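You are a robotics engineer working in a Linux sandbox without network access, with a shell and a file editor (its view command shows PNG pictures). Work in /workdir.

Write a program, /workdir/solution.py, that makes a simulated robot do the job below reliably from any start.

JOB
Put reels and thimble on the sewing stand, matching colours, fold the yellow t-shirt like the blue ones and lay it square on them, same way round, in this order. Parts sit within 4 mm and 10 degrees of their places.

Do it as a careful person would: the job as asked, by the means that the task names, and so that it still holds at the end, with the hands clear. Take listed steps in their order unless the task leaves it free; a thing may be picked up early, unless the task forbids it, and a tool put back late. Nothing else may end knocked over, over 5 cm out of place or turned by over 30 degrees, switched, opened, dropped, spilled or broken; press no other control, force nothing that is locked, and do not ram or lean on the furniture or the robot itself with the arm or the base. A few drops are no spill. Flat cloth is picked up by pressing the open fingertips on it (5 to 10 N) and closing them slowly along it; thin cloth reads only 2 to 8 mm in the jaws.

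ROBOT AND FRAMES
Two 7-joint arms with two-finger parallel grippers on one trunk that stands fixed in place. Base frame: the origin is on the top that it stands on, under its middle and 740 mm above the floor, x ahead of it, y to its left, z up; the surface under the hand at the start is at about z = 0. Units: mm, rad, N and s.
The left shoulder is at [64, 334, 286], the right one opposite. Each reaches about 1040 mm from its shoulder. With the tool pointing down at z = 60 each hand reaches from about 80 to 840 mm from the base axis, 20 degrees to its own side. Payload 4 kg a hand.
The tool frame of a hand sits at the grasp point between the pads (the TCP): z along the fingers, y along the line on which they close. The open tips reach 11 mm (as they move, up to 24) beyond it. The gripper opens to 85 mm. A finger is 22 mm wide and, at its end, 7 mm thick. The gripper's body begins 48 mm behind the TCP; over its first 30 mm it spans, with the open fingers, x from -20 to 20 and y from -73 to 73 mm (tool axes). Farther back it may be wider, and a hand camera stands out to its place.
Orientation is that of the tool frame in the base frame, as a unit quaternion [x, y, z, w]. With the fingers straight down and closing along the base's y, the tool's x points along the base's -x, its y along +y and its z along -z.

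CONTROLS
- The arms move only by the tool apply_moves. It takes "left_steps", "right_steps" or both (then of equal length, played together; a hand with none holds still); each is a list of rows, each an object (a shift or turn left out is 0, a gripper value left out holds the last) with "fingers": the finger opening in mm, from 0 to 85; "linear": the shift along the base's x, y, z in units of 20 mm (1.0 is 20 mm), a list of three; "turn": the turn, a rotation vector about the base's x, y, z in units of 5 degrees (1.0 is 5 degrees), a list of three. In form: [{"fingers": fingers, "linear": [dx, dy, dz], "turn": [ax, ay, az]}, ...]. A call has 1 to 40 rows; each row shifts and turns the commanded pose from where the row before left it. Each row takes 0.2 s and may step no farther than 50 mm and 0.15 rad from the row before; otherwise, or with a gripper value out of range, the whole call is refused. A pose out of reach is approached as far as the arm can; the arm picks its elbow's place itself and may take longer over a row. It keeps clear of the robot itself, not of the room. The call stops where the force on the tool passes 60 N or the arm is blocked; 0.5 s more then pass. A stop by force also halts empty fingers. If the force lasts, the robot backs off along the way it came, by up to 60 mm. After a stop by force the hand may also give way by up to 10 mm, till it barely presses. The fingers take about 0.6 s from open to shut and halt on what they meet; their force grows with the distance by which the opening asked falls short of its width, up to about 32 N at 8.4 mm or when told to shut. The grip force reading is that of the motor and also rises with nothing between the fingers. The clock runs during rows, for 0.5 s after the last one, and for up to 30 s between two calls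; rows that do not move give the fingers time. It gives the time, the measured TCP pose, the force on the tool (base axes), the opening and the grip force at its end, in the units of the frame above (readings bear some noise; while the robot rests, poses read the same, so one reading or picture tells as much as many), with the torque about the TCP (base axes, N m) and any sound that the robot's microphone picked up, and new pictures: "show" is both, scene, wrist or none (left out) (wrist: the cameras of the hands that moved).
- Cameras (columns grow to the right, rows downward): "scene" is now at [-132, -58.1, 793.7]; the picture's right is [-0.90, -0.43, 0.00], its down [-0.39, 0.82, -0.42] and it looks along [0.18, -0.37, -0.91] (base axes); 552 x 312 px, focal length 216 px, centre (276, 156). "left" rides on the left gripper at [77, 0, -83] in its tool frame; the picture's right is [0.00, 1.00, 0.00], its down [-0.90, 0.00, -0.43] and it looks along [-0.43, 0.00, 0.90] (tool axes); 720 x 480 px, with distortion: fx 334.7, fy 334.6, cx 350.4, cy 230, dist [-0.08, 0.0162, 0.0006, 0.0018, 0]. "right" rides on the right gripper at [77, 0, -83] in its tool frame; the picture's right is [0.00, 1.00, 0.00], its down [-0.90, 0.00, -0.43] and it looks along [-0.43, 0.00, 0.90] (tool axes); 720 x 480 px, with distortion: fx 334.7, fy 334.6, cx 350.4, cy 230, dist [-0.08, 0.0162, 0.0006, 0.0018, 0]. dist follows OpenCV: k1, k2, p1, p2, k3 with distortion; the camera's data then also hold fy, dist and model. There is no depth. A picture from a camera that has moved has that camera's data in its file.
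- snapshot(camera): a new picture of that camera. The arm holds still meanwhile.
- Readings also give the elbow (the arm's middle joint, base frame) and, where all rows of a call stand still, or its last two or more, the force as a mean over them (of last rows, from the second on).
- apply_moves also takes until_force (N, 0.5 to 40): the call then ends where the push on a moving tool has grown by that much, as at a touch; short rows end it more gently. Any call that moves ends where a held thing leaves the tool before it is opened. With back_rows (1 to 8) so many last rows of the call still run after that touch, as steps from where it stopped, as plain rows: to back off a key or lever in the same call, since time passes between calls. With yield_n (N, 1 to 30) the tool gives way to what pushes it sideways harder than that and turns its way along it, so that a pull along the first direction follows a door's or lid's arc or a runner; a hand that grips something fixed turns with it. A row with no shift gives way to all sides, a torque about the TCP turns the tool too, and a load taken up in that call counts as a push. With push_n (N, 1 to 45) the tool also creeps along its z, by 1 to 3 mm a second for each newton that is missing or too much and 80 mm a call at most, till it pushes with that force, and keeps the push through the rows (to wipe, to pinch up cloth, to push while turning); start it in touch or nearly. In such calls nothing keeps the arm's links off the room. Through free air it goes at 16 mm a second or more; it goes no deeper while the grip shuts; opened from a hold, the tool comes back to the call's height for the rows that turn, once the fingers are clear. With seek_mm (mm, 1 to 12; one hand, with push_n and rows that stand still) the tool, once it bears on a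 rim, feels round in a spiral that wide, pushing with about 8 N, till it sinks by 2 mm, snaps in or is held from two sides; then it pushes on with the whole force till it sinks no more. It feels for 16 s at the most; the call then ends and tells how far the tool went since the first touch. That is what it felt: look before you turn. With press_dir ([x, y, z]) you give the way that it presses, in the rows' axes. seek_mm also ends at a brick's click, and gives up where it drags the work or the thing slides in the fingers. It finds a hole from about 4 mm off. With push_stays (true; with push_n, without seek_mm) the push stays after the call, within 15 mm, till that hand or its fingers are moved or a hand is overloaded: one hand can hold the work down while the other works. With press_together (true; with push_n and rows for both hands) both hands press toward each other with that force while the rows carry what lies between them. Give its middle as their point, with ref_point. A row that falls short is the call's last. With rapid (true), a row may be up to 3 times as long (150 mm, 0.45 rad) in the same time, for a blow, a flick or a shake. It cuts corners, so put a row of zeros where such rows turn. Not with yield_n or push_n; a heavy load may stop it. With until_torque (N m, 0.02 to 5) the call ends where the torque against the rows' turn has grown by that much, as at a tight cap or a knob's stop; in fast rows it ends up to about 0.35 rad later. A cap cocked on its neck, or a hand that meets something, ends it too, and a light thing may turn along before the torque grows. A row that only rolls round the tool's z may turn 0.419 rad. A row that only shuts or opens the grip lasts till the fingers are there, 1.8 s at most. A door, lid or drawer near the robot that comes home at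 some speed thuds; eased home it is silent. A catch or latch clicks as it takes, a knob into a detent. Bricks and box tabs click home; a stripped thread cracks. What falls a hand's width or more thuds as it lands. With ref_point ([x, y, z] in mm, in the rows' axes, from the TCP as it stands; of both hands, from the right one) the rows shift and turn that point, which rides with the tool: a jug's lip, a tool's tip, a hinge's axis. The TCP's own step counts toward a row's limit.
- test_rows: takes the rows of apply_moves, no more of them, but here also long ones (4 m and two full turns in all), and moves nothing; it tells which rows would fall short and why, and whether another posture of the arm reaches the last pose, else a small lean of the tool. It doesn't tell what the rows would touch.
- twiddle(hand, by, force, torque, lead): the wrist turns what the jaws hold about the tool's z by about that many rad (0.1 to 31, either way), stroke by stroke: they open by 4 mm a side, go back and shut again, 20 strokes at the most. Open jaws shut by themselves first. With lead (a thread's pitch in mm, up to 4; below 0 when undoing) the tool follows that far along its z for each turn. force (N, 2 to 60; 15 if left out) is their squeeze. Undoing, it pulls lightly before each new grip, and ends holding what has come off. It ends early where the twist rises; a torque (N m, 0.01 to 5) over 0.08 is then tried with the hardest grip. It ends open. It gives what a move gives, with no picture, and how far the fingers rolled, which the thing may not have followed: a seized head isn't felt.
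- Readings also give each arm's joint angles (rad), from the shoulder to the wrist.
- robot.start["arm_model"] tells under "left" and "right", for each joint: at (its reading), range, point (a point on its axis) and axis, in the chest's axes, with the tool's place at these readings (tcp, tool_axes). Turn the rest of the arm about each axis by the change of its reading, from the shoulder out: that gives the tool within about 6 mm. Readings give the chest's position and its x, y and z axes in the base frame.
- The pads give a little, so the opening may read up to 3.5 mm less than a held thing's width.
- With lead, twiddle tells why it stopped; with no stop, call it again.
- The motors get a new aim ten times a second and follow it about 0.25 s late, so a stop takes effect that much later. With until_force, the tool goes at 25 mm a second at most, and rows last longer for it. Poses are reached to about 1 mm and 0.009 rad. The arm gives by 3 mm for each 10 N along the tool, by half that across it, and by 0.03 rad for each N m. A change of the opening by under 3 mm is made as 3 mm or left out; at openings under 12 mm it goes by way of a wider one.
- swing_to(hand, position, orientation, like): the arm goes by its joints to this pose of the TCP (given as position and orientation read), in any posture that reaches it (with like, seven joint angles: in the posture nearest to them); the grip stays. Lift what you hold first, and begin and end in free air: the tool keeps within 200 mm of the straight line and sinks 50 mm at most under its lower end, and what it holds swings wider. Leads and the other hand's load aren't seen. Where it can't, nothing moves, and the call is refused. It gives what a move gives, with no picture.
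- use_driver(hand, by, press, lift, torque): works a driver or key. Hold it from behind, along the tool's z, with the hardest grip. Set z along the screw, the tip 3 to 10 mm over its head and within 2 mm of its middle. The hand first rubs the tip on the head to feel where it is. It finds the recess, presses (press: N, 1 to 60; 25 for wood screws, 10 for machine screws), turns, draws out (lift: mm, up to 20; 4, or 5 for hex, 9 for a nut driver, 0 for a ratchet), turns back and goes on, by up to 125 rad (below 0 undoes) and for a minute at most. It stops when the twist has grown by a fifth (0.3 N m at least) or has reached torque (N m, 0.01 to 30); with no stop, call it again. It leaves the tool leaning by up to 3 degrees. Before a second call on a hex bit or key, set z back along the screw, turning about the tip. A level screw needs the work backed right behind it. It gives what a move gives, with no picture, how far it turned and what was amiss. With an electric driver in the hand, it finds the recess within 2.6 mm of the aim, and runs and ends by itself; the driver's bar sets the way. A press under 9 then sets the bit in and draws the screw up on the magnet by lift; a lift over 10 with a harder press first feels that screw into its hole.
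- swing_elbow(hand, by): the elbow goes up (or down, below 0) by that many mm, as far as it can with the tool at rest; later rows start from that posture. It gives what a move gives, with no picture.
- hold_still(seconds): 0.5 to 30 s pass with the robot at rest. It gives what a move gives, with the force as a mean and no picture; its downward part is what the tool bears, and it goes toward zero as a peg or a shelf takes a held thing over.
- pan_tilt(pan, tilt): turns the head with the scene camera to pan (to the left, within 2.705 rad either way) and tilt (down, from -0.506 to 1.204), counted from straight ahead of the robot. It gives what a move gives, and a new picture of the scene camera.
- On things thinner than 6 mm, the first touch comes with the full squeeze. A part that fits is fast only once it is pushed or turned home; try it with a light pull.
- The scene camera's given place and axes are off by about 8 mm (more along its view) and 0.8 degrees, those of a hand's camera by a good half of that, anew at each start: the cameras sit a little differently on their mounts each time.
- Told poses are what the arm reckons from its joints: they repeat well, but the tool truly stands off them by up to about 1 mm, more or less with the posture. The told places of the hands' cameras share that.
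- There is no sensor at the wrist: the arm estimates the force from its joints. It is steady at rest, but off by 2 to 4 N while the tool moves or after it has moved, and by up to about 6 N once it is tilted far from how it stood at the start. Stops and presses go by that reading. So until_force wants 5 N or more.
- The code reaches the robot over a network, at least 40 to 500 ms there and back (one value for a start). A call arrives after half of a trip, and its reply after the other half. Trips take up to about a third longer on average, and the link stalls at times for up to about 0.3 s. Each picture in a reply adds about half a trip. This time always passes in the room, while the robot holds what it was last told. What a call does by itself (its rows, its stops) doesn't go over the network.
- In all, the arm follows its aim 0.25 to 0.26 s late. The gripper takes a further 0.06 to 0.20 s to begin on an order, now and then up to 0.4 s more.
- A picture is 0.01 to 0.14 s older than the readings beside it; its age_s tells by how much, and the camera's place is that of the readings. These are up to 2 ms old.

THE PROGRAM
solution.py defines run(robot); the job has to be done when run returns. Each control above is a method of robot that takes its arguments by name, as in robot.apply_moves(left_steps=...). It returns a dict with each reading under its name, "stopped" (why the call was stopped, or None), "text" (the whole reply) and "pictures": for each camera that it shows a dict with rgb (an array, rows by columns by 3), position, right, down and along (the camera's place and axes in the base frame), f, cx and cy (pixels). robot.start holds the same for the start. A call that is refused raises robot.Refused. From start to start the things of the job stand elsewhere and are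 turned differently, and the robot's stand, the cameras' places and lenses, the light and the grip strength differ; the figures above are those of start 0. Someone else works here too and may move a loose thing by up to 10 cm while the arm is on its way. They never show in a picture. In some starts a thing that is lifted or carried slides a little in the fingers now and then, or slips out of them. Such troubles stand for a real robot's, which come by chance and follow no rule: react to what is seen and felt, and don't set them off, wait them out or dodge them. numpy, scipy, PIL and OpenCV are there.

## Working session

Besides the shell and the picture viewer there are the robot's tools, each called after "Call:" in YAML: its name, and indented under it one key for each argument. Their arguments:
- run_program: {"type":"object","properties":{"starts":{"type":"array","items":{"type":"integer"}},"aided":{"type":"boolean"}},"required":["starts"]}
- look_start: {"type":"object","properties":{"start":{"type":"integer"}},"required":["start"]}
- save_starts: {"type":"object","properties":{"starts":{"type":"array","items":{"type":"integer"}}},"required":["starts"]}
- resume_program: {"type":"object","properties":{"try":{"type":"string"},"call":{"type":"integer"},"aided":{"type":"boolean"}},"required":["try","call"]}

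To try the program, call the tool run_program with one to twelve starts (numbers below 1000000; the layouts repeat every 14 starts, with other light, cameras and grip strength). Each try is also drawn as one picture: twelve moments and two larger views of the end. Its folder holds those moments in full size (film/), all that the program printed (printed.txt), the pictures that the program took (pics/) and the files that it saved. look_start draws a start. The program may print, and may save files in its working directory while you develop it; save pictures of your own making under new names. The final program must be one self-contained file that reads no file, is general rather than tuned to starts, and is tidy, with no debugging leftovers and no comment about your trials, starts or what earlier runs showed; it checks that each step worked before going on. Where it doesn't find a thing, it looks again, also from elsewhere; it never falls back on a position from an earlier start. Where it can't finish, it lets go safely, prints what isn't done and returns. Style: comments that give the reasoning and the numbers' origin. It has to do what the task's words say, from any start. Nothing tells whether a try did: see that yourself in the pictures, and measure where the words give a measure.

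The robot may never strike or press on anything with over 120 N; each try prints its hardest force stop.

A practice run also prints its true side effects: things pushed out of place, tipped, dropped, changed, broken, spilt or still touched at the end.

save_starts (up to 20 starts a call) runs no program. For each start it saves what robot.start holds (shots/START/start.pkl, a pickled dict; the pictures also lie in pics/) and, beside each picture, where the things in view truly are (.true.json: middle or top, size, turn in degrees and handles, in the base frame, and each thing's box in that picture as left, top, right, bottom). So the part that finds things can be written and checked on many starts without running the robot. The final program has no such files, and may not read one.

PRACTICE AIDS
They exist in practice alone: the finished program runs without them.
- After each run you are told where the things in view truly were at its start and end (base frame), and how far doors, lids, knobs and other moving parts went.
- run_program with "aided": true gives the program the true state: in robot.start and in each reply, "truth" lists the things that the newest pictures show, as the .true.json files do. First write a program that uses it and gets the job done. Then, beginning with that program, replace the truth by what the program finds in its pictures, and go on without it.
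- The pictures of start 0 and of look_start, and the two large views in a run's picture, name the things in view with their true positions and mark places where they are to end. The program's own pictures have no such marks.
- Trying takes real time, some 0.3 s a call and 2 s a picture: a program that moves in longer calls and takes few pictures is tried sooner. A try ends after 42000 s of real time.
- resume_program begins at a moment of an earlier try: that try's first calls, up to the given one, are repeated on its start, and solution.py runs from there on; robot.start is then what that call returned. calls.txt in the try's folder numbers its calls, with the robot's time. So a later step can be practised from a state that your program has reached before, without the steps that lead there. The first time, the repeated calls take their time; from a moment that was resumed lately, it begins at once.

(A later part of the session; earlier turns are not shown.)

```bash
cd /workdir && ls && wc -l src/*.py && cat src/a_base.py src/b_motion.py
```

```text
__pycache__
exp
old
pics
runs
shots
solution.py
src
start0
tools
   108 src/a_base.py
   370 src/b_motion.py
   233 src/c_camera.py
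   288 src/d_find.py
   111 src/e_scene.py
   271 src/f_parts.py
   113 src/g_outline.py
   156 src/h_pair.py
   257 src/i_shirt.py
    53 src/z_dev.py
  1960 total
from collections import namedtuple
from contextlib import suppress
from copy import copy

import cv2
import numpy as np
from scipy import ndimage
from scipy.optimize import least_squares, linear_sum_assignment
from scipy.spatial import cKDTree
from scipy.spatial.transform import Rotation as Rot

HANDS = ("left", "right")
OTHER = {"left": "right", "right": "left"}
SIDE = {"left": 1, "right": -1}
X, Y, UP = np.eye(3)


class Trouble(Exception):
    """A step did not work out; the caller looks again and starts it anew."""


# ---------------------------------------------------------------- geometry

def vec(*values):
    return np.array(values, float)


def norm(v):
    return np.linalg.norm(v, axis=-1)


def unit(v):
    v = np.asarray(v, float)
    return v / (norm(v)[..., None] + 1e-12)


def at(p, z=0.0):
    """The point over or under p at height z."""
    return vec(p[0], p[1], z)


def wrap(angle):
    return (angle + np.pi) % (2 * np.pi) - np.pi


def bearing(v):
    return np.arctan2(v[1], v[0])


def toward(angle):
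    return vec(np.cos(angle), np.sin(angle), 0)


def pointing(yaw, pitch):
    return np.stack([np.cos(yaw) * np.cos(pitch), np.sin(yaw) * np.cos(pitch), np.sin(pitch)], -1)


def turn(axis, angle):
    return Rot.from_rotvec(unit(axis) * angle).as_matrix()


def turn_between(first, second):
    """Rotation vector, in base axes, that takes one orientation to another."""
    return Rot.from_matrix(second @ first.T).as_rotvec()


def tool_axes(fingers, camera):
    """Orientation with the fingers along one direction and the camera to the side of another."""
    z = unit(fingers)
    x = unit(camera - z * (z @ camera))
    return np.stack([x, np.cross(z, x), z], 1)


def ring(radius, z=0.0, count=12):
    angles = np.arange(count) * 2 * np.pi / count
    return np.stack([radius * np.cos(angles), radius * np.sin(angles), np.full(count, z, float)], 1)


def combinations(*ranges):
    """One row for each way to take a value from every range."""
    return np.stack(np.meshgrid(*ranges, indexing="ij"), -1).reshape(-1, len(ranges)).astype(float)


def placed(points, poses):
    """The points of a thing that stands at (x, y, yaw); for many poses, one set for each."""
    points, poses = np.asarray(points, float), np.asarray(poses, float)
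    x, y, yaw = (poses[..., k].reshape(poses.shape[:-1] + (1,) * (points.ndim - 1)) for k in range(3))
    u, v, w = np.moveaxis(points, -1, 0)
    return np.stack([x + u * np.cos(yaw) - v * np.sin(yaw), y + u * np.sin(yaw) + v * np.cos(yaw), w + 0 * x], -1)


def seen_from(points, pose):
    """The reverse of placed: points in the frame of a thing that stands at (x, y, yaw)."""
    return (points - at(pose)) @ turn(UP, pose[2])


def cheapest(options):
    return min(options, key=lambda option: option[0])


def climb(score, start, spans, rounds=4):
    """The best of ever finer grids about `start`, and its score."""
    steps = combinations(*[(0, -0.5, 0.5, -1, 1) if span else (0,) for span in spans]) * spans
    for k in range(rounds):
        trials = start + steps * 0.45 ** k
        values = score(trials)
        start = trials[values.argmax()]
    return start, values.max()


# ---------------------------------------------------------------- the arms

TIP = 24.0          # shut fingertips reach this far beyond the TCP (data sheet)
BITE = 17.0         # pinched cloth sits this far beyond the TCP, just inside the tips

# A waypoint: the point `reach` mm along the fingers goes to p.  R is the wished
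# orientation; `firm` weighs it about the tool's x, y and z, so that a hand that
# is far out or close to its own base may lean where the step allows it.
Key = namedtuple("Key", "p R fingers firm reach", defaults=(None, None, (1, 1, 1), 0.0))
EXACT = (40, 40, 40)


def finger_reach(opening):
    """How far the tips stand beyond the TCP: they swing on an arc, from 24 mm shut to 11 mm open."""
    return TIP - 13.0 * (opening / 85.0) ** 2.5


def on_mast(z):
    """The middle of the head's mast, which leans back by 1 in 5 (measured in pictures)."""
    return (12 - 0.2 * z) * X + z * UP


class Arm:
    """Kinematics from robot.start["arm_model"], with balls for the arm's bulk."""

    # (link, height in the upright arm above the shoulder, radius), sized from pictures of the arm
    LINK_BALLS = ((1, 105, 50), (1, 210, 48), (2, 315, 48), (2, 421, 58),
                  (3, 525, 46), (3, 630, 42), (4, 735, 48), (5, 810, 42))
    # (x, y, z in the tool frame, radius): flange, its sensor head, gripper body,
    # knuckles, hand camera and, last, the fingers
    TOOL_BALLS = ((0, 0, -165, 44), (55, 25, -165, 24), (55, -25, -165, 24), (-35, 0, -125, 30),
                  (0, 0, -100, 42), (0, 42, -62, 24), (0, -42, -62, 24), (82, 0, -93, 28),
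                  (0, 0, -25, 24), (0, 0, 8, 15))

    def __init__(self, hand, model, chest):
        self.side = SIDE[hand]
        self.limits = np.array(model["range"], float)
        self.rest = np.array(model["at"], float)
        self.points = np.array(model["point"]) + chest
        self.cross = np.array([np.cross(np.eye(3), a) for a in unit(model["axis"])])
        self.tcp = np.array(model["tcp"]) + chest
        self.axes = Rot.from_matrix(np.array(model["tool_axes"]).T).as_matrix()
        self.shoulder = at(self.points[0], self.points[1, 2])
        R, t = (a[0] for a in self._links(np.zeros((1, 7))))
        self.link = np.array([b[0] for b in self.LINK_BALLS] + [6] * len(self.TOOL_BALLS))
        self.radius = np.array([b[-1] for b in self.LINK_BALLS + self.TOOL_BALLS], float)
        self.centres = np.array([R[k].T @ (self.shoulder + h * UP - t[k]) for k, h, _ in self.LINK_BALLS]
                                + [self.tcp + self.axes @ b[:3] for b in self.TOOL_BALLS])

    def _links(self, Q):
        angle = (Q - self.rest)[:, :, None, None]
        R = np.eye(3) + np.sin(angle) * self.cross + (1 - np.cos(angle)) * (self.cross @ self.cross)
        t = self.points[..., None] - R @ self.points[..., None]
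        for k in range(1, 7):
            t[:, k] = R[:, k - 1] @ t[:, k] + t[:, k - 1]
            R[:, k] = R[:, k - 1] @ R[:, k]
        return R, t[..., 0]

    def poses(self, Q):
        """TCP, tool axes and ball centres for each row of joint angles."""
        R, t = self._links(Q)
        balls = (R[:, self.link] @ self.centres[..., None])[..., 0] + t[:, self.link]
        return R[:, 6] @ self.tcp + t[:, 6], R[:, 6] @ self.axes, balls

    def pose(self, q):
        return tuple(a[0] for a in self.poses(q[None]))

    def elbow_up(self, tcp, R):
        """Closed-form posture with the elbow on top; it ignores the links' 12 mm offsets."""
        upper, fore, hand = (norm(a - b) for a, b in ((self.points[3], self.points[1]),
                                                      (self.points[5], self.points[3]),
                                                      (self.tcp, self.points[5])))
        wrist = tcp - hand * R[:, 2] - self.shoulder
        bend = np.arccos(np.clip((wrist @ wrist - upper ** 2 - fore ** 2) / (2 * upper * fore), -0.8, 0.9))
        lift = (np.arctan2(norm(wrist[:2]), wrist[2])
                - np.arctan2(fore * np.sin(bend), upper + fore * np.cos(bend)))
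        W = turn(Y, -lift - bend) @ turn(UP, -bearing(wrist)) @ R * (-1, -1, 1)
        q = vec(-self.side * bearing(wrist), lift, 0, bend, self.side * np.arctan2(W[1, 2], W[0, 2]),
                np.arccos(np.clip(W[2, 2], -1, 1)), self.side * np.arctan2(W[2, 1], -W[2, 0]))
        return np.clip(q, *self.limits.T)


class Room:
    """What the arms keep off: the top, upright cylinders on it, and walls."""

    def __init__(self, arms):
        # x, y, radius, height: the foot of the head's mast with its bracket, and the arms' feet
        self.fixed = [(-40, 0, 35, 120), (25, 0, 45, 120)] + [(*a.shoulder[:2], 55, 340) for a in arms]
        self.things = {}
        self.low, self.high = vec(-2000, -2000), vec(2000, 2000)

    def gap(self, points):
        posts = np.array(self.fixed + [c for group in self.things.values() for c in group], float)
        out = norm(points[..., None, :2] - posts[:, :2]) - posts[:, 2]
        over = points[..., None, 2] - posts[:, 3]
        gap = np.hypot(np.maximum(out, 0), np.maximum(over, 0)) + np.minimum(np.maximum(out, over), 0)
        walls = np.minimum(points[..., :2] - self.low, self.high - points[..., :2])
        return np.minimum(np.minimum(gap.min(-1), walls.min(-1)), norm(points - on_mast(points[..., 2:])) - 22)


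class Body:
    """The robot's newest readings, and moves through waypoints for one hand or both."""

    CLEARANCE = 14.0
    ARM_GAP = 38.0      # the robot's own guard stops the arms when this model has them 20 mm apart
    # Kept from each joint's ends, because the robot places the elbow a little
    # differently from this model.  The upper arm stays off the vertical, the
    # elbow off the stretched arm, and the wrist bends one way only.
    SPARE = np.array([(0.3, 0.3), (2.42, 0.3), (0.5, 0.5), (0.35, 0.1), (0.3, 0.3), (2.4, 0.1), (0.2, 0.2)])

    def __init__(self, robot):
        self.robot = robot
        self.state = dict(robot.start)
        chest = vec(*self.state["chest position"])
        self.arm = {h: Arm(h, self.state["arm_model"][h], chest) for h in HANDS}
        self.room = Room(self.arm.values())
        self.jammed = set()

    def call(self, control, **arguments):
        reply = getattr(self.robot, control)(**arguments)
        self.state.update(reply)
        return reply

    def position(self, hand, reach=0.0):
        return vec(*self.state[hand + "_position"]) + reach * self.axes(hand)[:, 2]

    def axes(self, hand):
        return Rot.from_quat(self.state[hand + "_orientation"]).as_matrix()

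    def joints(self, hand):
        return vec(*self.state[hand + "_joint angles"])

    def opening(self, hand):
        return self.state[hand + "_grip_width"]

    def force(self, hand):
        return vec(*self.state[hand + "_ft_force"])

    def _strain(self, hand, Q, key, other):
        """Weighted misfits of the postures Q for a waypoint; `other` holds the other arm's balls."""
        arm = self.arm[hand]
        tcp, R, balls = arm.poses(Q)
        twist = Rot.from_matrix(key.R.T @ R).as_rotvec()
        low, high = arm.limits[:, 0] + self.SPARE[:, 0], arm.limits[:, 1] - self.SPARE[:, 1]
        gap = self.room.gap(balls)
        gap[:, :-2] = np.minimum(gap[:, :-2], balls[:, :-2, 2] + 6)
        gap[:, [0, -2, -1]] = np.inf  # the arm is joined to its foot, and the fingers are meant to touch
        tool = slice(len(arm.LINK_BALLS), None)
        own = norm(balls[:, tool, None] - balls[:, None, :3]) - arm.radius[:3]
        gap[:, tool] = np.minimum(gap[:, tool], own.min(-1))
        crowding = [np.maximum(self.CLEARANCE + arm.radius - gap, 0)]
        if other is not None:
            apart = (norm(balls[:, :, None] - other) - arm.radius).min(-1)
            crowding.append(np.maximum(self.ARM_GAP + arm.radius - apart, 0))
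        return np.hstack([0.5 * (tcp + key.reach * R[:, :, 2] - key.p), twist * key.firm,
                          30 * (np.maximum(Q - high, 0) + np.minimum(Q - low, 0)),
                          1.5 * Q[:, 2:3] * (0.25 + np.abs(np.sin(Q[:, 1:2]))), 0.12 * np.hstack(crowding)])

    def _settle(self, hand, q, key, other, rounds):
        """Damped Gauss-Newton steps on the strain; gives the posture and its cost."""
        probe = np.vstack([np.zeros(7), 1e-4 * np.eye(7)])
        shares = vec(0, 0.1, 0.3, 0.6, 1)[:, None]
        for _ in range(rounds):
            strain = self._strain(hand, q + probe, key, other)
            slope = (strain[1:] - strain[0]) / 1e-4
            step = -np.linalg.solve(slope @ slope.T + 0.02 * np.eye(7), slope @ strain[0])
            trials = q + shares * step * min(1, 0.4 / (np.abs(step).max() + 1e-9))
            # The position weighs so much that each trial is first pulled back onto it.
            tcp, R, _ = self.arm[hand].poses(trials)
            aim = strain[0, :3] + (trials - q) @ slope[:, :3]
            trials += (aim - 0.5 * (tcp + key.reach * R[:, :, 2] - key.p)) @ np.linalg.pinv(slope[:, :3], 0.02)
            costs = (self._strain(hand, trials, key, other) ** 2).sum(1)
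            q, cost = trials[costs.argmin()], costs.min()
            if costs[0] - cost < 1e-4:
                break
        return q, cost

    def posture(self, hand, key, near=None, other=None, rounds=20):
        """The best posture for a waypoint and its cost: about the square of the lean it needs, in rad."""
        seeds = [self.arm[hand].elbow_up(key.p - key.reach * key.R[:, 2], key.R)]
        if near is not None and np.abs(near - seeds[0]).max() > 0.7:
            seeds.append(near)
        found = [self._settle(hand, q, key, other, rounds) for q in seeds]
        travel = [0 if near is None else 0.01 * norm(q - near) ** 2 for q, _ in found]
        return found[np.argmin([cost + way for (_, cost), way in zip(found, travel)])]

    def balls(self, hand, q=None):
        return self.arm[hand].pose(self.joints(hand) if q is None else q)[2]

    def _postures(self, starts, keys):
        """Postures of both arms at a waypoint for each hand that moves, and what they cost."""
        ends, costs = dict(starts), {}
        for h in keys:
            ends[h] = self.posture(h, keys[h], starts[h])[0]
        for h in list(keys) * len(keys):
            ends[h], costs[h] = self._settle(h, ends[h], keys[h], self.balls(OTHER[h], ends[OTHER[h]]), 6)
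        return ends, sum(costs.values())

    def effort(self, ways, bound=np.inf):
        """How awkward a plan is, up to a bound.  Beyond its first waypoint the wrist must not have to unwind."""
        postures, total = {h: self.joints(h) for h in HANDS}, 0.0
        for index, keys in enumerate(zip(*ways.values())):
            if total > bound:
                break
            ends, cost = self._postures(postures, dict(zip(ways, keys)))
            travel = max(np.abs(ends[h] - postures[h]).max() for h in ways)
            total += cost + 0.01 * travel ** 2 + 50 * (index > 0 and travel > np.pi)
            total += 0.003 * sum(ends[h][6] ** 2 for h in ways)
            postures = ends
        return total

    def _leg(self, starts, keys, step):
        """Postures, row by row, on the straight way from the postures `starts` to a waypoint for each hand."""
        ends = self._postures(starts, keys)[0]
        ways, count = {}, 1
        for h, key in keys.items():
            tcp, R, _ = self.arm[h].pose(starts[h])
            p, spin = tcp + key.reach * R[:, 2], turn_between(R, self.arm[h].pose(ends[h])[1])
            # The shortest turn may run the wrist into its stop; then the joints show the way.
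            halfway = self.arm[h].pose((starts[h] + ends[h]) / 2)[1]
            by_joints = norm(turn_between(turn(spin, norm(spin) / 2) @ R, halfway)) > 0.5
            ways[h] = p, R, spin, by_joints
            angle = np.abs(ends[h] - starts[h]).max() if by_joints else norm(spin)
            count = int(max(count, np.ceil(norm(key.p - p) / step), np.ceil(angle / 0.13)))
        now, track = dict(starts), []
        for done in range(count):
            share = (done + 1) / count
            for h, (p, R, spin, by_joints) in ways.items():
                wish = (self.arm[h].pose(starts[h] + share * (ends[h] - starts[h]))[1] if by_joints
                        else turn(spin, share * norm(spin)) @ R)
                key = keys[h]._replace(p=p + share * (keys[h].p - p), R=wish, firm=np.maximum(keys[h].firm, 3))
                now[h] = self._settle(h, now[h] + (ends[h] - now[h]) / (count - done), key,
                                      self.balls(OTHER[h], now[OTHER[h]]), 3)[0]
            track.append(dict(now))
        return track

    def rows(self, ways, step=45.0):
        """Rows for apply_moves that take each hand through its list of waypoints."""
        postures = {h: self.joints(h) for h in HANDS}
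        last = {h: (self.position(h), self.axes(h)) for h in ways}
        rows = {h: [] for h in ways}
        for keys in zip(*ways.values()):
            keys = {h: k if k.R is not None else k._replace(R=last[h][1]) for h, k in zip(ways, keys)}
            origin = {h: last[h][0] + k.reach * last[h][1][:, 2] for h, k in keys.items()}
            track = self._leg(postures, keys, step)
            for index, postures in enumerate(track):
                steps = {}
                for h, key in keys.items():
                    R = self.arm[h].pose(postures[h])[1]
                    if index == len(track) - 1 and norm(turn_between(R, key.R)) < 0.01:
                        R = key.R
                    tcp = origin[h] + (index + 1) / len(track) * (key.p - origin[h]) - key.reach * R[:, 2]
                    steps[h] = tcp - last[h][0], turn_between(last[h][1], R)
                    last[h] = tcp, R
                # A row may step 50 mm and 0.15 rad, in units of 20 mm and 5 degrees.
                parts = int(max(max(norm(s) / 49.5, norm(w) / 0.149) for s, w in steps.values())) + 1
                for h, (shift, spin) in steps.items():
                    row = {"linear": (shift / parts / 20).tolist(), "turn": (np.degrees(spin) / parts / 5).tolist()}
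                    if keys[h].fingers is not None:
                        row["fingers"] = float(keys[h].fingers)
                    rows[h] += [row] * parts
        return rows

    def play(self, rows, show="none", **options):
        """Runs rows, at most 40 or about 70 degrees of turning to a call; a stop not asked for is a trouble."""
        count = len(next(iter(rows.values())))
        turning = max(sum(norm(row.get("turn", [0])) for row in r) for r in rows.values())
        for some in np.array_split(np.arange(count), max(-(-count // 40), round(turning / 14))):
            for hand in rows if turning > 1 else ():
                self.raise_elbow(hand)
            reply = self.call("apply_moves", **{h + "_steps": [r[k] for k in some] for h, r in rows.items()},
                              show=show if some[-1] == count - 1 else "none", **options)
            if reply["stopped"]:
                self.jammed.update(h for h in rows if "blocked" in reply["stopped"])
                if "until_force" not in options and "push_n" not in options:
                    raise Trouble(reply["stopped"])
                break
        return reply

    def raise_elbow(self, hand):
        """Turns of the tool swing the elbow sideways, while the plans count on it being within 10 cm of the top."""
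        q = self.joints(hand)
        if abs(q[2]) * (0.25 + abs(np.sin(q[1]))) > 0.42:
            self.call("swing_elbow", hand=hand, by=150)
            q = self.joints(hand)
            if q[1] < 0 and abs(q[2]) > 1.2:
                self.jammed.add(hand)
                raise Trouble(f"the {hand} elbow went up on the far side of its shoulder")

    def move(self, ways, step=45.0, **options):
        ways = {h: [way] if isinstance(way, Key) else way for h, way in ways.items()}
        reply = self.play(self.rows(ways, step), **options)
        for h, way in ways.items():
            if not reply["stopped"] and norm(self.position(h, way[-1].reach) - way[-1].p) > 25:
                self.jammed.add(h)
                raise Trouble(f"the {h} hand did not get where it should")
        return reply

    def _snags(self, hand, way):
        """How deep the arm would cut into a margin of 6 mm around anything, row by row."""
        arm, postures, depths = self.arm[hand], {h: self.joints(h) for h in HANDS}, []
        other = self.balls(OTHER[hand])
        for key in way:
            for postures in self._leg(postures, {hand: key}, 45.0):
                balls = self.balls(hand, postures[hand])
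                gap = np.minimum(self.room.gap(balls), (norm(balls[:, None] - other) - arm.radius).min(1))
                # The robot's own guard stops a hand some 35 mm sooner at the foot of its arm.
                foot = norm(balls[:, :2] - arm.shoulder[:2]) - 90 + np.maximum(balls[:, 2] - 340, 0)
                gap[len(arm.LINK_BALLS):] = np.minimum(gap, foot)[len(arm.LINK_BALLS):]
                cramped = 0.05 * max(230 - norm(balls[-1, :2] - arm.shoulder[:2]), 0)  # the arm is folded up tight there
                depths.append(np.maximum(arm.radius + 6 - gap, 0)[1:].max() + cramped)
        return depths

    def travel(self, hand, *keys, **options):
        """A move that goes round whatever stands in the straight way to its first waypoint."""
        here, goal = self.position(hand), keys[0].p
        halfway = self.arm[hand].pose((self.joints(hand) + self.posture(hand, keys[0])[0]) / 2)
        aside, best = unit(np.cross(UP, goal - here)), ([], self._snags(hand, keys[:1]))
        vias = [at(halfway[0], max(here[2], goal[2])), at(halfway[0], 380)]
        for via in vias + [(here + goal) / 2 + d * aside + 40 * UP for d in (110, -110, 240, -240)]:
            if any(best[1]):
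                detour = [Key(via, halfway[1], keys[0].fingers)]
                best = min(best, (detour, self._snags(hand, detour + [keys[0]])), key=lambda way: sum(way[1]))
        if max(best[1]) > max(best[1][0], min(best[1][-1], 35), 16):  # the balls are 10 mm bulkier than the arm
            raise Trouble(f"there is no free way for the {hand} hand")
        return self.move({hand: best[0] + list(keys)}, **options)

    def rest(self, hand, outward=0.1, reach=450, height=380):
        way = toward(SIDE[hand] * outward)
        return Key(at(self.arm[hand].shoulder + reach * way, height), tool_axes(-UP, way))

    def make_way(self, hand, keys):
        """Takes the other arm out of the room that this one needs at these waypoints."""
        other, radius = OTHER[hand], self.arm[hand].radius
        needed = np.array([self.balls(hand, self.posture(hand, key)[0]) for key in keys])

        def gap(q):
            return (norm(needed[:, :, None] - self.balls(other, q)) - radius - radius[:, None]).min()

        if gap(None) < 110:
            rests = [self.rest(other, a, *place) for a in (-0.3, 0.1, 0.5, 0.9) for place in ((300, 450), (450, 380))]
            costs = [cost + max(130 - gap(q), 0) / 100 + 0.01 * norm(q - self.joints(other))
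                     for q, cost in (self.posture(other, rest, other=self.balls(hand)) for rest in rests)]
            self.travel(other, rests[np.argmin(costs)])

    def unjam(self):
        """Brings an arm that rows could not move on back to rest by its joints."""
        while self.jammed:
            hand = self.jammed.pop()
            rest = self.rest(hand)
            for _ in range(3):
                away = 25 * unit(at(self.position(hand) - self.arm[hand].shoulder)) + 35 * UP
                self.call("apply_moves", **{hand + "_steps": [{"linear": (away / 20).tolist()}] * 2})
                with suppress(self.robot.Refused):
                    self.call("swing_to", hand=hand, position=rest.p.tolist(), like=self.posture(hand, rest)[0].tolist(),
                              orientation=Rot.from_matrix(rest.R).as_quat().tolist())
                    break

    def shift(self, shifts, step=45.0, fingers=None, **options):
        """A straight move of each hand by its own vector, without a turn."""
        count = int(max(norm(s) for s in shifts.values()) / step) + 1
        grip = {} if fingers is None else {"fingers": float(fingers)}
        return self.play({h: [{"linear": (s / count / 20).tolist(), **grip}] * count
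                          for h, s in shifts.items()}, **options)

    def grip(self, hands, *openings):
        """Takes the fingers through the openings given, a row for each."""
        return self.play({h: [{"fingers": float(w)} for w in openings] for h in hands})
```

```bash
cd /workdir && cat src/g_outline.py
```

```text
# ---------------------------------------------------------------- seeing the shirts

# A shirt's frame has its origin at the back of the neck, x across and y toward the collar.
# All sizes are measured in pictures.  Outlines run clockwise.
SHIRT_LENGTH, SHIRT_HALF = 405.0, 158.0     # from the neck to the hem, and to the side
FOLD_LENGTH, FOLD_HALF = 201.0, 89.0        # the same for a folded blue shirt
HEM_PART = 194.0                            # folded under here, the hem ends just short of the shoulders


def mirrored(*half):
    """An outline from the points on its side of positive x."""
    half = np.array([at(p) for p in half])
    return np.vstack([half[::-1] * (-1, 1, 1), half])


COLLAR = mirrored((0.5, 1), (30, 4), (52, 11), (62, 2), (FOLD_HALF, -10))
FOLDED = np.vstack([COLLAR, -mirrored((FOLD_HALF, FOLD_LENGTH), (FOLD_HALF, 25))])
SKIRT = -mirrored((SHIRT_HALF, 0), (SHIRT_HALF, -HEM_PART))     # counted from the middle of the hem


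class Patch:
    """The largest piece of cloth of one colour, as it looks from above."""

    def __init__(self, views, middle, kind, z=4.0, brink=np.inf):
        self.views, self.plan = views, Plan(views, middle, 400, z=z, brink=brink)
        mask = self.plan.patch(self.plan.kinds & kind > 0)
        if mask.sum() * self.plan.cell ** 2 < 4000:
            raise Trouble("a shirt is not to be seen")
        cells = np.where(mask, ndimage.distance_transform_edt(mask) - 0.5, 0.5 - ndimage.distance_transform_edt(~mask))
        self.depths = np.float32(cells * self.plan.cell)
        self.rim = self.plan.contour(mask)
        self.middle = (self.rim.min(0) + self.rim.max(0)) / 2

    def depth(self, points):
        """How far inside the outline points are."""
        return sample(self.depths, self.plan.cells(points))

    def inner(self, depth):
        return self.plan.points[self.depths > depth]

    def fit(self, corners, poses, slack):
        """Which share of an edge lies within about `slack` mm of the outline, and runs along it."""
        points, along = outline(corners, 7, closed=False)
        inner, outer = (self.depth(placed(points + d * np.cross(along, UP), poses)) for d in (3, -3))
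        return (np.exp(-((inner + outer) / 2 / slack) ** 2) * np.clip((inner - outer) / 6, 0, 1) ** 2).mean(-1)

    def match(self, score, slack):
        """The frame, with its origin on the outline, that scores best, and its score."""
        poses = np.array([(*p[:2], yaw) for p in self.rim[::len(self.rim) // 300 + 1] for yaw in np.arange(0, 6.28, 0.08)])
        seeds = peaks(poses, score(poses, 1.8 * slack), -1, 25)[:6]
        return max((climb(lambda trials: score(trials, slack), seed, (7, 7, 0.08)) for seed in seeds), key=lambda fit: fit[1])

    def collar(self):
        """The shirt's frame, and the face that shows there: 1 is the front, -1 the back, 0 no collar."""
        def score(poses, slack):
            # The collar's ends stand out like two horns, which chance edges lack.
            horns = (self.depth(placed(mirrored((51, 5)), poses)).min(-1)
                     - self.depth(placed(mirrored((15, 5), (69, 5)), poses)).max(-1))
            return self.fit(COLLAR, poses, slack) + 0.05 * np.clip(horns, -2, 6)

        pose, value = self.match(score, 4)
        log('   COLLAR', pose * (1, 1, 57.3), round(value, 2), round(self.neckline(pose), 3))
        if value > 0.7 and self.neckline(pose) > 0.02:
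            return pose, 1
        return pose, -int(value > 0.88)  # without the neckline to bear it out, the outline has to fit closely

    def neckline(self, pose):
        """How dark the best U-shaped line under the neck is: 0.03 and more on the front, 0.01 at most on the back."""
        points = placed(np.dstack([*np.meshgrid(np.arange(-90, 91), np.arange(20, -91, -1)), np.full((111, 181), self.plan.z)]), pose)
        view, = nearest_views(self.views, points.mean((0, 1)))
        light = cv2.GaussianBlur(sample(view.colour, view.project(points))[..., 2], (0, 0), 1.0)
        shift, sag, skew, half, power = combinations(np.arange(-6, 7, 1.5), np.arange(42, 68, 1.5), np.arange(-12, 13, 3),
                                                     (57, 61, 65), (2.2, 2.7, 3.3)).T[..., None]
        t = np.linspace(-0.88, 0.88, 45)
        curves = np.stack([90 + shift + t * half + skew * (1 - t * t), 20 + sag * (1 - np.abs(t) ** power)], -1)
        across = unit(np.gradient(curves, axis=1))[..., ::-1] * (-4, 4)
        valley = np.minimum(sample(light, curves + across), sample(light, curves - across)) - sample(light, curves)
        return np.clip(valley, -0.06, 0.06).mean(1).max()

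    def cuffs(self, pose):
        """Points just inside the upper corners of the sleeves, first on the side of negative x."""
        points = self.inner(8)
        x, y, _ = seen_from(points, pose).T
        return [at(points[np.argmax(side * x + 0.35 * y - 1000 * (y < -190))]) for side in (-1, 1)]

    def waist(self):
        """If the shirt's body lies flat: the frame of its hem, and points to pinch at both ends of the cross fold."""
        def score(poses, slack):
            return np.min([self.fit(SKIRT[k:k + 2], poses, slack) for k in range(3)], 0)

        pose, value = self.match(score, 7)
        log('   HEM', pose * (1, 1, 57.3), round(value, 2), len(self.inner(0)) * 4)
        if value < 0.5 or self.depth(placed(combinations((-135, 0, 135), (25, 120, 215), [0]), pose)).min() < 0:
            return None
        spots = []
        for side in (-1, 1):
            hem, edge = self.depth(placed([[(side * 130, 12, 0)] * 5, [(side * 140, y, 0) for y in range(150, 200, 10)]], pose))
            spots.append((side * (140 + np.median(edge) - 13), 12 - hem[0] + HEM_PART, 0))
        return pose, np.array(spots)

    def halved(self, pose):
        """If the hem lies folded under, with a straight fold: the frame set square to that fold, and the length."""
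        x, y, _ = seen_from(self.rim, pose).T
        fold = (np.abs(x) < 125) & (y < -130)
        if fold.sum() < 100:
            return None
        slope, offset = np.polyfit(x[fold], y[fold], 1)
        log('   HALVED', round(-offset), round(slope, 3), round(np.abs(y - slope * x - offset)[fold].max(), 1))
        if np.abs(y - slope * x - offset)[fold].max() > 10 or abs(slope) > 0.15 or abs(offset + SHIRT_LENGTH - HEM_PART) > 17:
            return None
        return pose + (0, 0, slope), -offset
```

```bash
cd /workdir && cat src/h_pair.py
```

```text
# ---------------------------------------------------------------- cloth in two hands

# Both hands, as the ends of a line: they are `half` mm to either side of (x, y, z) and face along
# `angle`, with the fingertips trailing by `lean` and the left hand `rise` mm above the middle.
Line = namedtuple("Line", "x y z angle half lean rise", defaults=(0, 0))
LEVEL = (25, 1, 3)      # firmness that keeps both fingertips equally high
LOOSE = (1, 1, 3)


def ends(lines, hand):
    x, y, z, angle, half, _, rise = np.moveaxis(np.asarray(lines, float), -1, 0)
    return np.stack([x, y, z], -1) + SIDE[hand] * np.stack([-half * np.sin(angle), half * np.cos(angle), rise], -1)


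def line_through(left, right, trailing=np.zeros(3)):
    across = (left - right) / 2
    angle = wrap(bearing(across) - np.pi / 2)
    return Line(*(left + right) / 2, angle, norm(across[:2]), -trailing @ toward(angle), across[2])


def laid_out(lines, poses):
    """Lines that are given in a shirt's frame, for the shirt at one pose or at many."""
    lines, poses = np.asarray(lines, float), np.asarray(poses, float)
    result = lines + np.zeros(poses.shape[:-1] + (1, 1))
    result[..., :3], result[..., 3] = placed(lines[:, :3], poses), wrap(lines[:, 3] + poses[..., 2:])
    return result


class Pair:
    """Pinches cloth and carries it in both hands."""

    def __init__(self, scene):
        self.body, self.table = scene.body, scene.table
        self.yaws = dict.fromkeys(HANDS, 0.0)   # where each hand's camera is, counted from the line's angle

    def line(self):
        return line_through(*(self.body.position(h, BITE) for h in HANDS))

    def holds(self, hand):
        return 0.6 < self.body.opening(hand) < 22

    def keys(self, lines, yaws=None, fingers=None, firm=LOOSE):
        return {h: [Key(ends(line, h), turn(UP, line[3]) @ turn(Y, line[5]) @ leaning(yaw), fingers, firm, BITE)
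                    for line in lines] for h, yaw in (yaws or self.yaws).items()}

    def sweep(self, first, last):
        """Lines from one to another, bowed out so that hands and hanging cloth pass in front of mast and feet."""
        first, last = vec(*first), vec(*last)
        count = int(max(abs(last[3] - first[3]) / 0.5, norm(last[:2] - first[:2]) / 110)) + 1
        lines, posts = np.linspace(first, last, count + 1)[1:], np.array(self.body.room.fixed)[:, :2]
        for line in lines[:-1]:
            while norm(np.linspace(ends(line, "left"), ends(line, "right"), 7)[:, None, :2] - posts).min() < 190:
                line[0] += 10
        return list(lines)

    # ---- planning

    def awkward(self, lines):
        """A quick measure of how hard some lines are to reach, good enough to rank thousands of sites."""
        cost = (np.maximum(np.abs(lines[..., 1]) - 300, 0) / 130) ** 2  # far aside, the next stage is out of reach
        for hand, arm in self.body.arm.items():
            points = ends(lines, hand)
            near, far = norm(points[..., :2] - arm.shoulder[:2]), norm(points + 150 * UP - arm.shoulder)
            cost += (np.maximum(290 - near, 0) / 120) ** 4 + (np.maximum(far - 700, 0) / 230) ** 4
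            cost += (np.maximum(80 - self.body.room.gap(points + 90 * UP), 0) / 30) ** 2
            cost += (np.maximum(35 - self.body.room.gap(points), 0) / 10) ** 2
            cost += (np.maximum(130 - points[..., 0], 0) / 30) ** 2  # in front of mast and feet
        return cost.sum(-1)

    def sites(self, path, shape, droop=0.0):
        """A few good places at which to lay cloth along a path, as (cost, lines).  The rows of `shape` give,
        for some y of the path's frame, the cloth's half width and how little an overlap matters there, in mm.
        Of an overhang at the front edge, the share `droop` is forgiven."""
        along, halves, spares = np.transpose(shape)
        cloth = np.array([(s * np.interp(y, along, halves), y, 0) for s in np.linspace(-1, 1, 9)
                          for y in np.linspace(along[0], along[-1], 6)])
        floor = Plan([], self.table.middle, 900, cell=10.0, z=10.0)
        free = np.float32(np.minimum(self.body.room.gap(floor.points), self.table.inside(floor.points) + self.table.RIM))
        poses = self.table.spots(15, np.linspace(-0.7, 0.7, 9) - path[-1].angle, margin=-10)
        poses = poses[poses[:, 0] > 100]
        points = placed(cloth, poses)
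        points[..., 0] -= droop * np.maximum(points[..., 0] - self.table.edges[1, 0], 0)
        gaps = sample(free, floor.cells(points)) + np.interp(cloth[:, 1], along, spares)
        costs = ((np.maximum(20 - gaps, 0) / 15) ** 2 + (np.maximum(80 - gaps, 0) / 200) ** 2).sum(1)
        roomy = costs < costs.min() + 30
        lines = laid_out(path, poses[roomy])
        costs = costs[roomy] + self.awkward(lines)
        chosen = []
        for k in np.argsort(costs)[:400]:
            if len(chosen) < 4 and all(norm((lines[k, -1] - other[-1])[:4] * (1, 1, 0, 200)) > 60 for _, other in chosen):
                chosen.append((costs[k], lines[k]))
        return chosen

    def route(self, take, middle, start):
        """Lines that peel cloth up toward its middle and carry it, hanging, to where its laying starts."""
        take, start = Line(*take), Line(*start)
        x, y = (middle[:2] + take[:2]) / 2
        # With one hand behind the other, the near one would rise into the other's forearm: they turn aside.
        inward = abs(np.sin(take.angle)) * (np.clip(y, -200, 200) - y)
        top = start._replace(x=max(x, take.x), y=y + inward, z=start.z + 25, angle=np.clip(take.angle, -1, 1))
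        return [top._replace(x=x, y=y + inward / 2, z=take.z + 130), top, *self.sweep(top, start)]

    def choose(self, options, middle):
        """The easiest of some (cost, line to pinch, lines to lay, angle between the line and the way the fingers close)."""
        best = (np.inf,)
        for cost, take, lay, twist in sorted(options, key=lambda option: option[0] + abs(option[1][3])):
            lines = [*self.route(take, middle, lay[0])[::-2][::-1], lay[len(lay) // 2], lay[-1]]; L = []
            for yaws in combinations(*[(twist, twist - np.pi)] * 2):
                yaws = dict(zip(HANDS, yaws))
                grips, keys = self.keys([take], yaws, firm=LEVEL), self.keys(lines, yaws)
                effort = self.body.effort({h: grips[h] + keys[h] for h in HANDS}, best[0] - cost)
                best = cheapest([best, (cost + effort, yaws, take, lay)]); L.append(cost + effort)
            log('   OPTION', round(cost, 2), round(twist, 1), np.array(L), take[:5], lay[-1][:5])
        _, self.yaws, take, lay = best
        log('   CHOSEN', round(best[0], 1), vec(*self.yaws.values()))
        return Line(*take), lay

    # ---- moving

    def pinch(self, grips):
        """Sets the open fingertips on cloth that lies at each key's height, and shuts them."""
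        body = self.body
        body.move({h: [key._replace(p=key.p + z * UP) for z in (110, 40)] for h, key in grips.items()})
        rows = {}
        for h, key in grips.items():
            # The lowest corner of the shut fingers is to graze what lies under the cloth.
            depth = body.position(h, TIP - 0.5)[2] - 11 * abs(body.axes(h)[2, 0]) - key.p[2]
            steps = [(-0.4 * depth, key.fingers)] * 2 + [(-0.1 * depth, key.fingers)] * 2 + [(0.05, key.fingers)]
            steps += [(0.05, 0)] * 5 + [(5, 0)] * 2
            rows[h] = [{"linear": [0, 0, float(rise) / 20], "fingers": fingers} for rise, fingers in steps]
        body.play(rows)
        if not all(self.holds(h) for h in grips):
            self.let_go(grips)
            raise Trouble("the fingers shut on nothing")

    def take(self, line, opening):
        """Pinches with both hands at the ends of a line."""
        here, grips = self.line(), {h: keys[0] for h, keys in self.keys([line], fingers=opening, firm=LEVEL).items()}
        way = self.sweep(here._replace(half=max(here.half, 150)), line._replace(z=line.z + 200, half=max(line.half, 150)))
        self.body.move({h: [key._replace(p=ends(over, h), firm=LOOSE) for over in way[len(way) // 2 - 1:]]
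                        for h, key in grips.items()})
        self.pinch(grips)

    def lay(self, route, lines):
        """Carries the cloth along a route and lays it down."""
        self.body.move(self.keys(route))
        PEEK('hang')
        self.body.move(self.keys(lines[1:]), step=28)
        PEEK('laid')
        self.let_go(HANDS)

    def let_go(self, hands, opening=30):
        self.body.grip(hands, opening)
        self.body.shift({h: 30 * UP - 50 * self.body.axes(h)[:, 2] for h in hands}, step=28)
```

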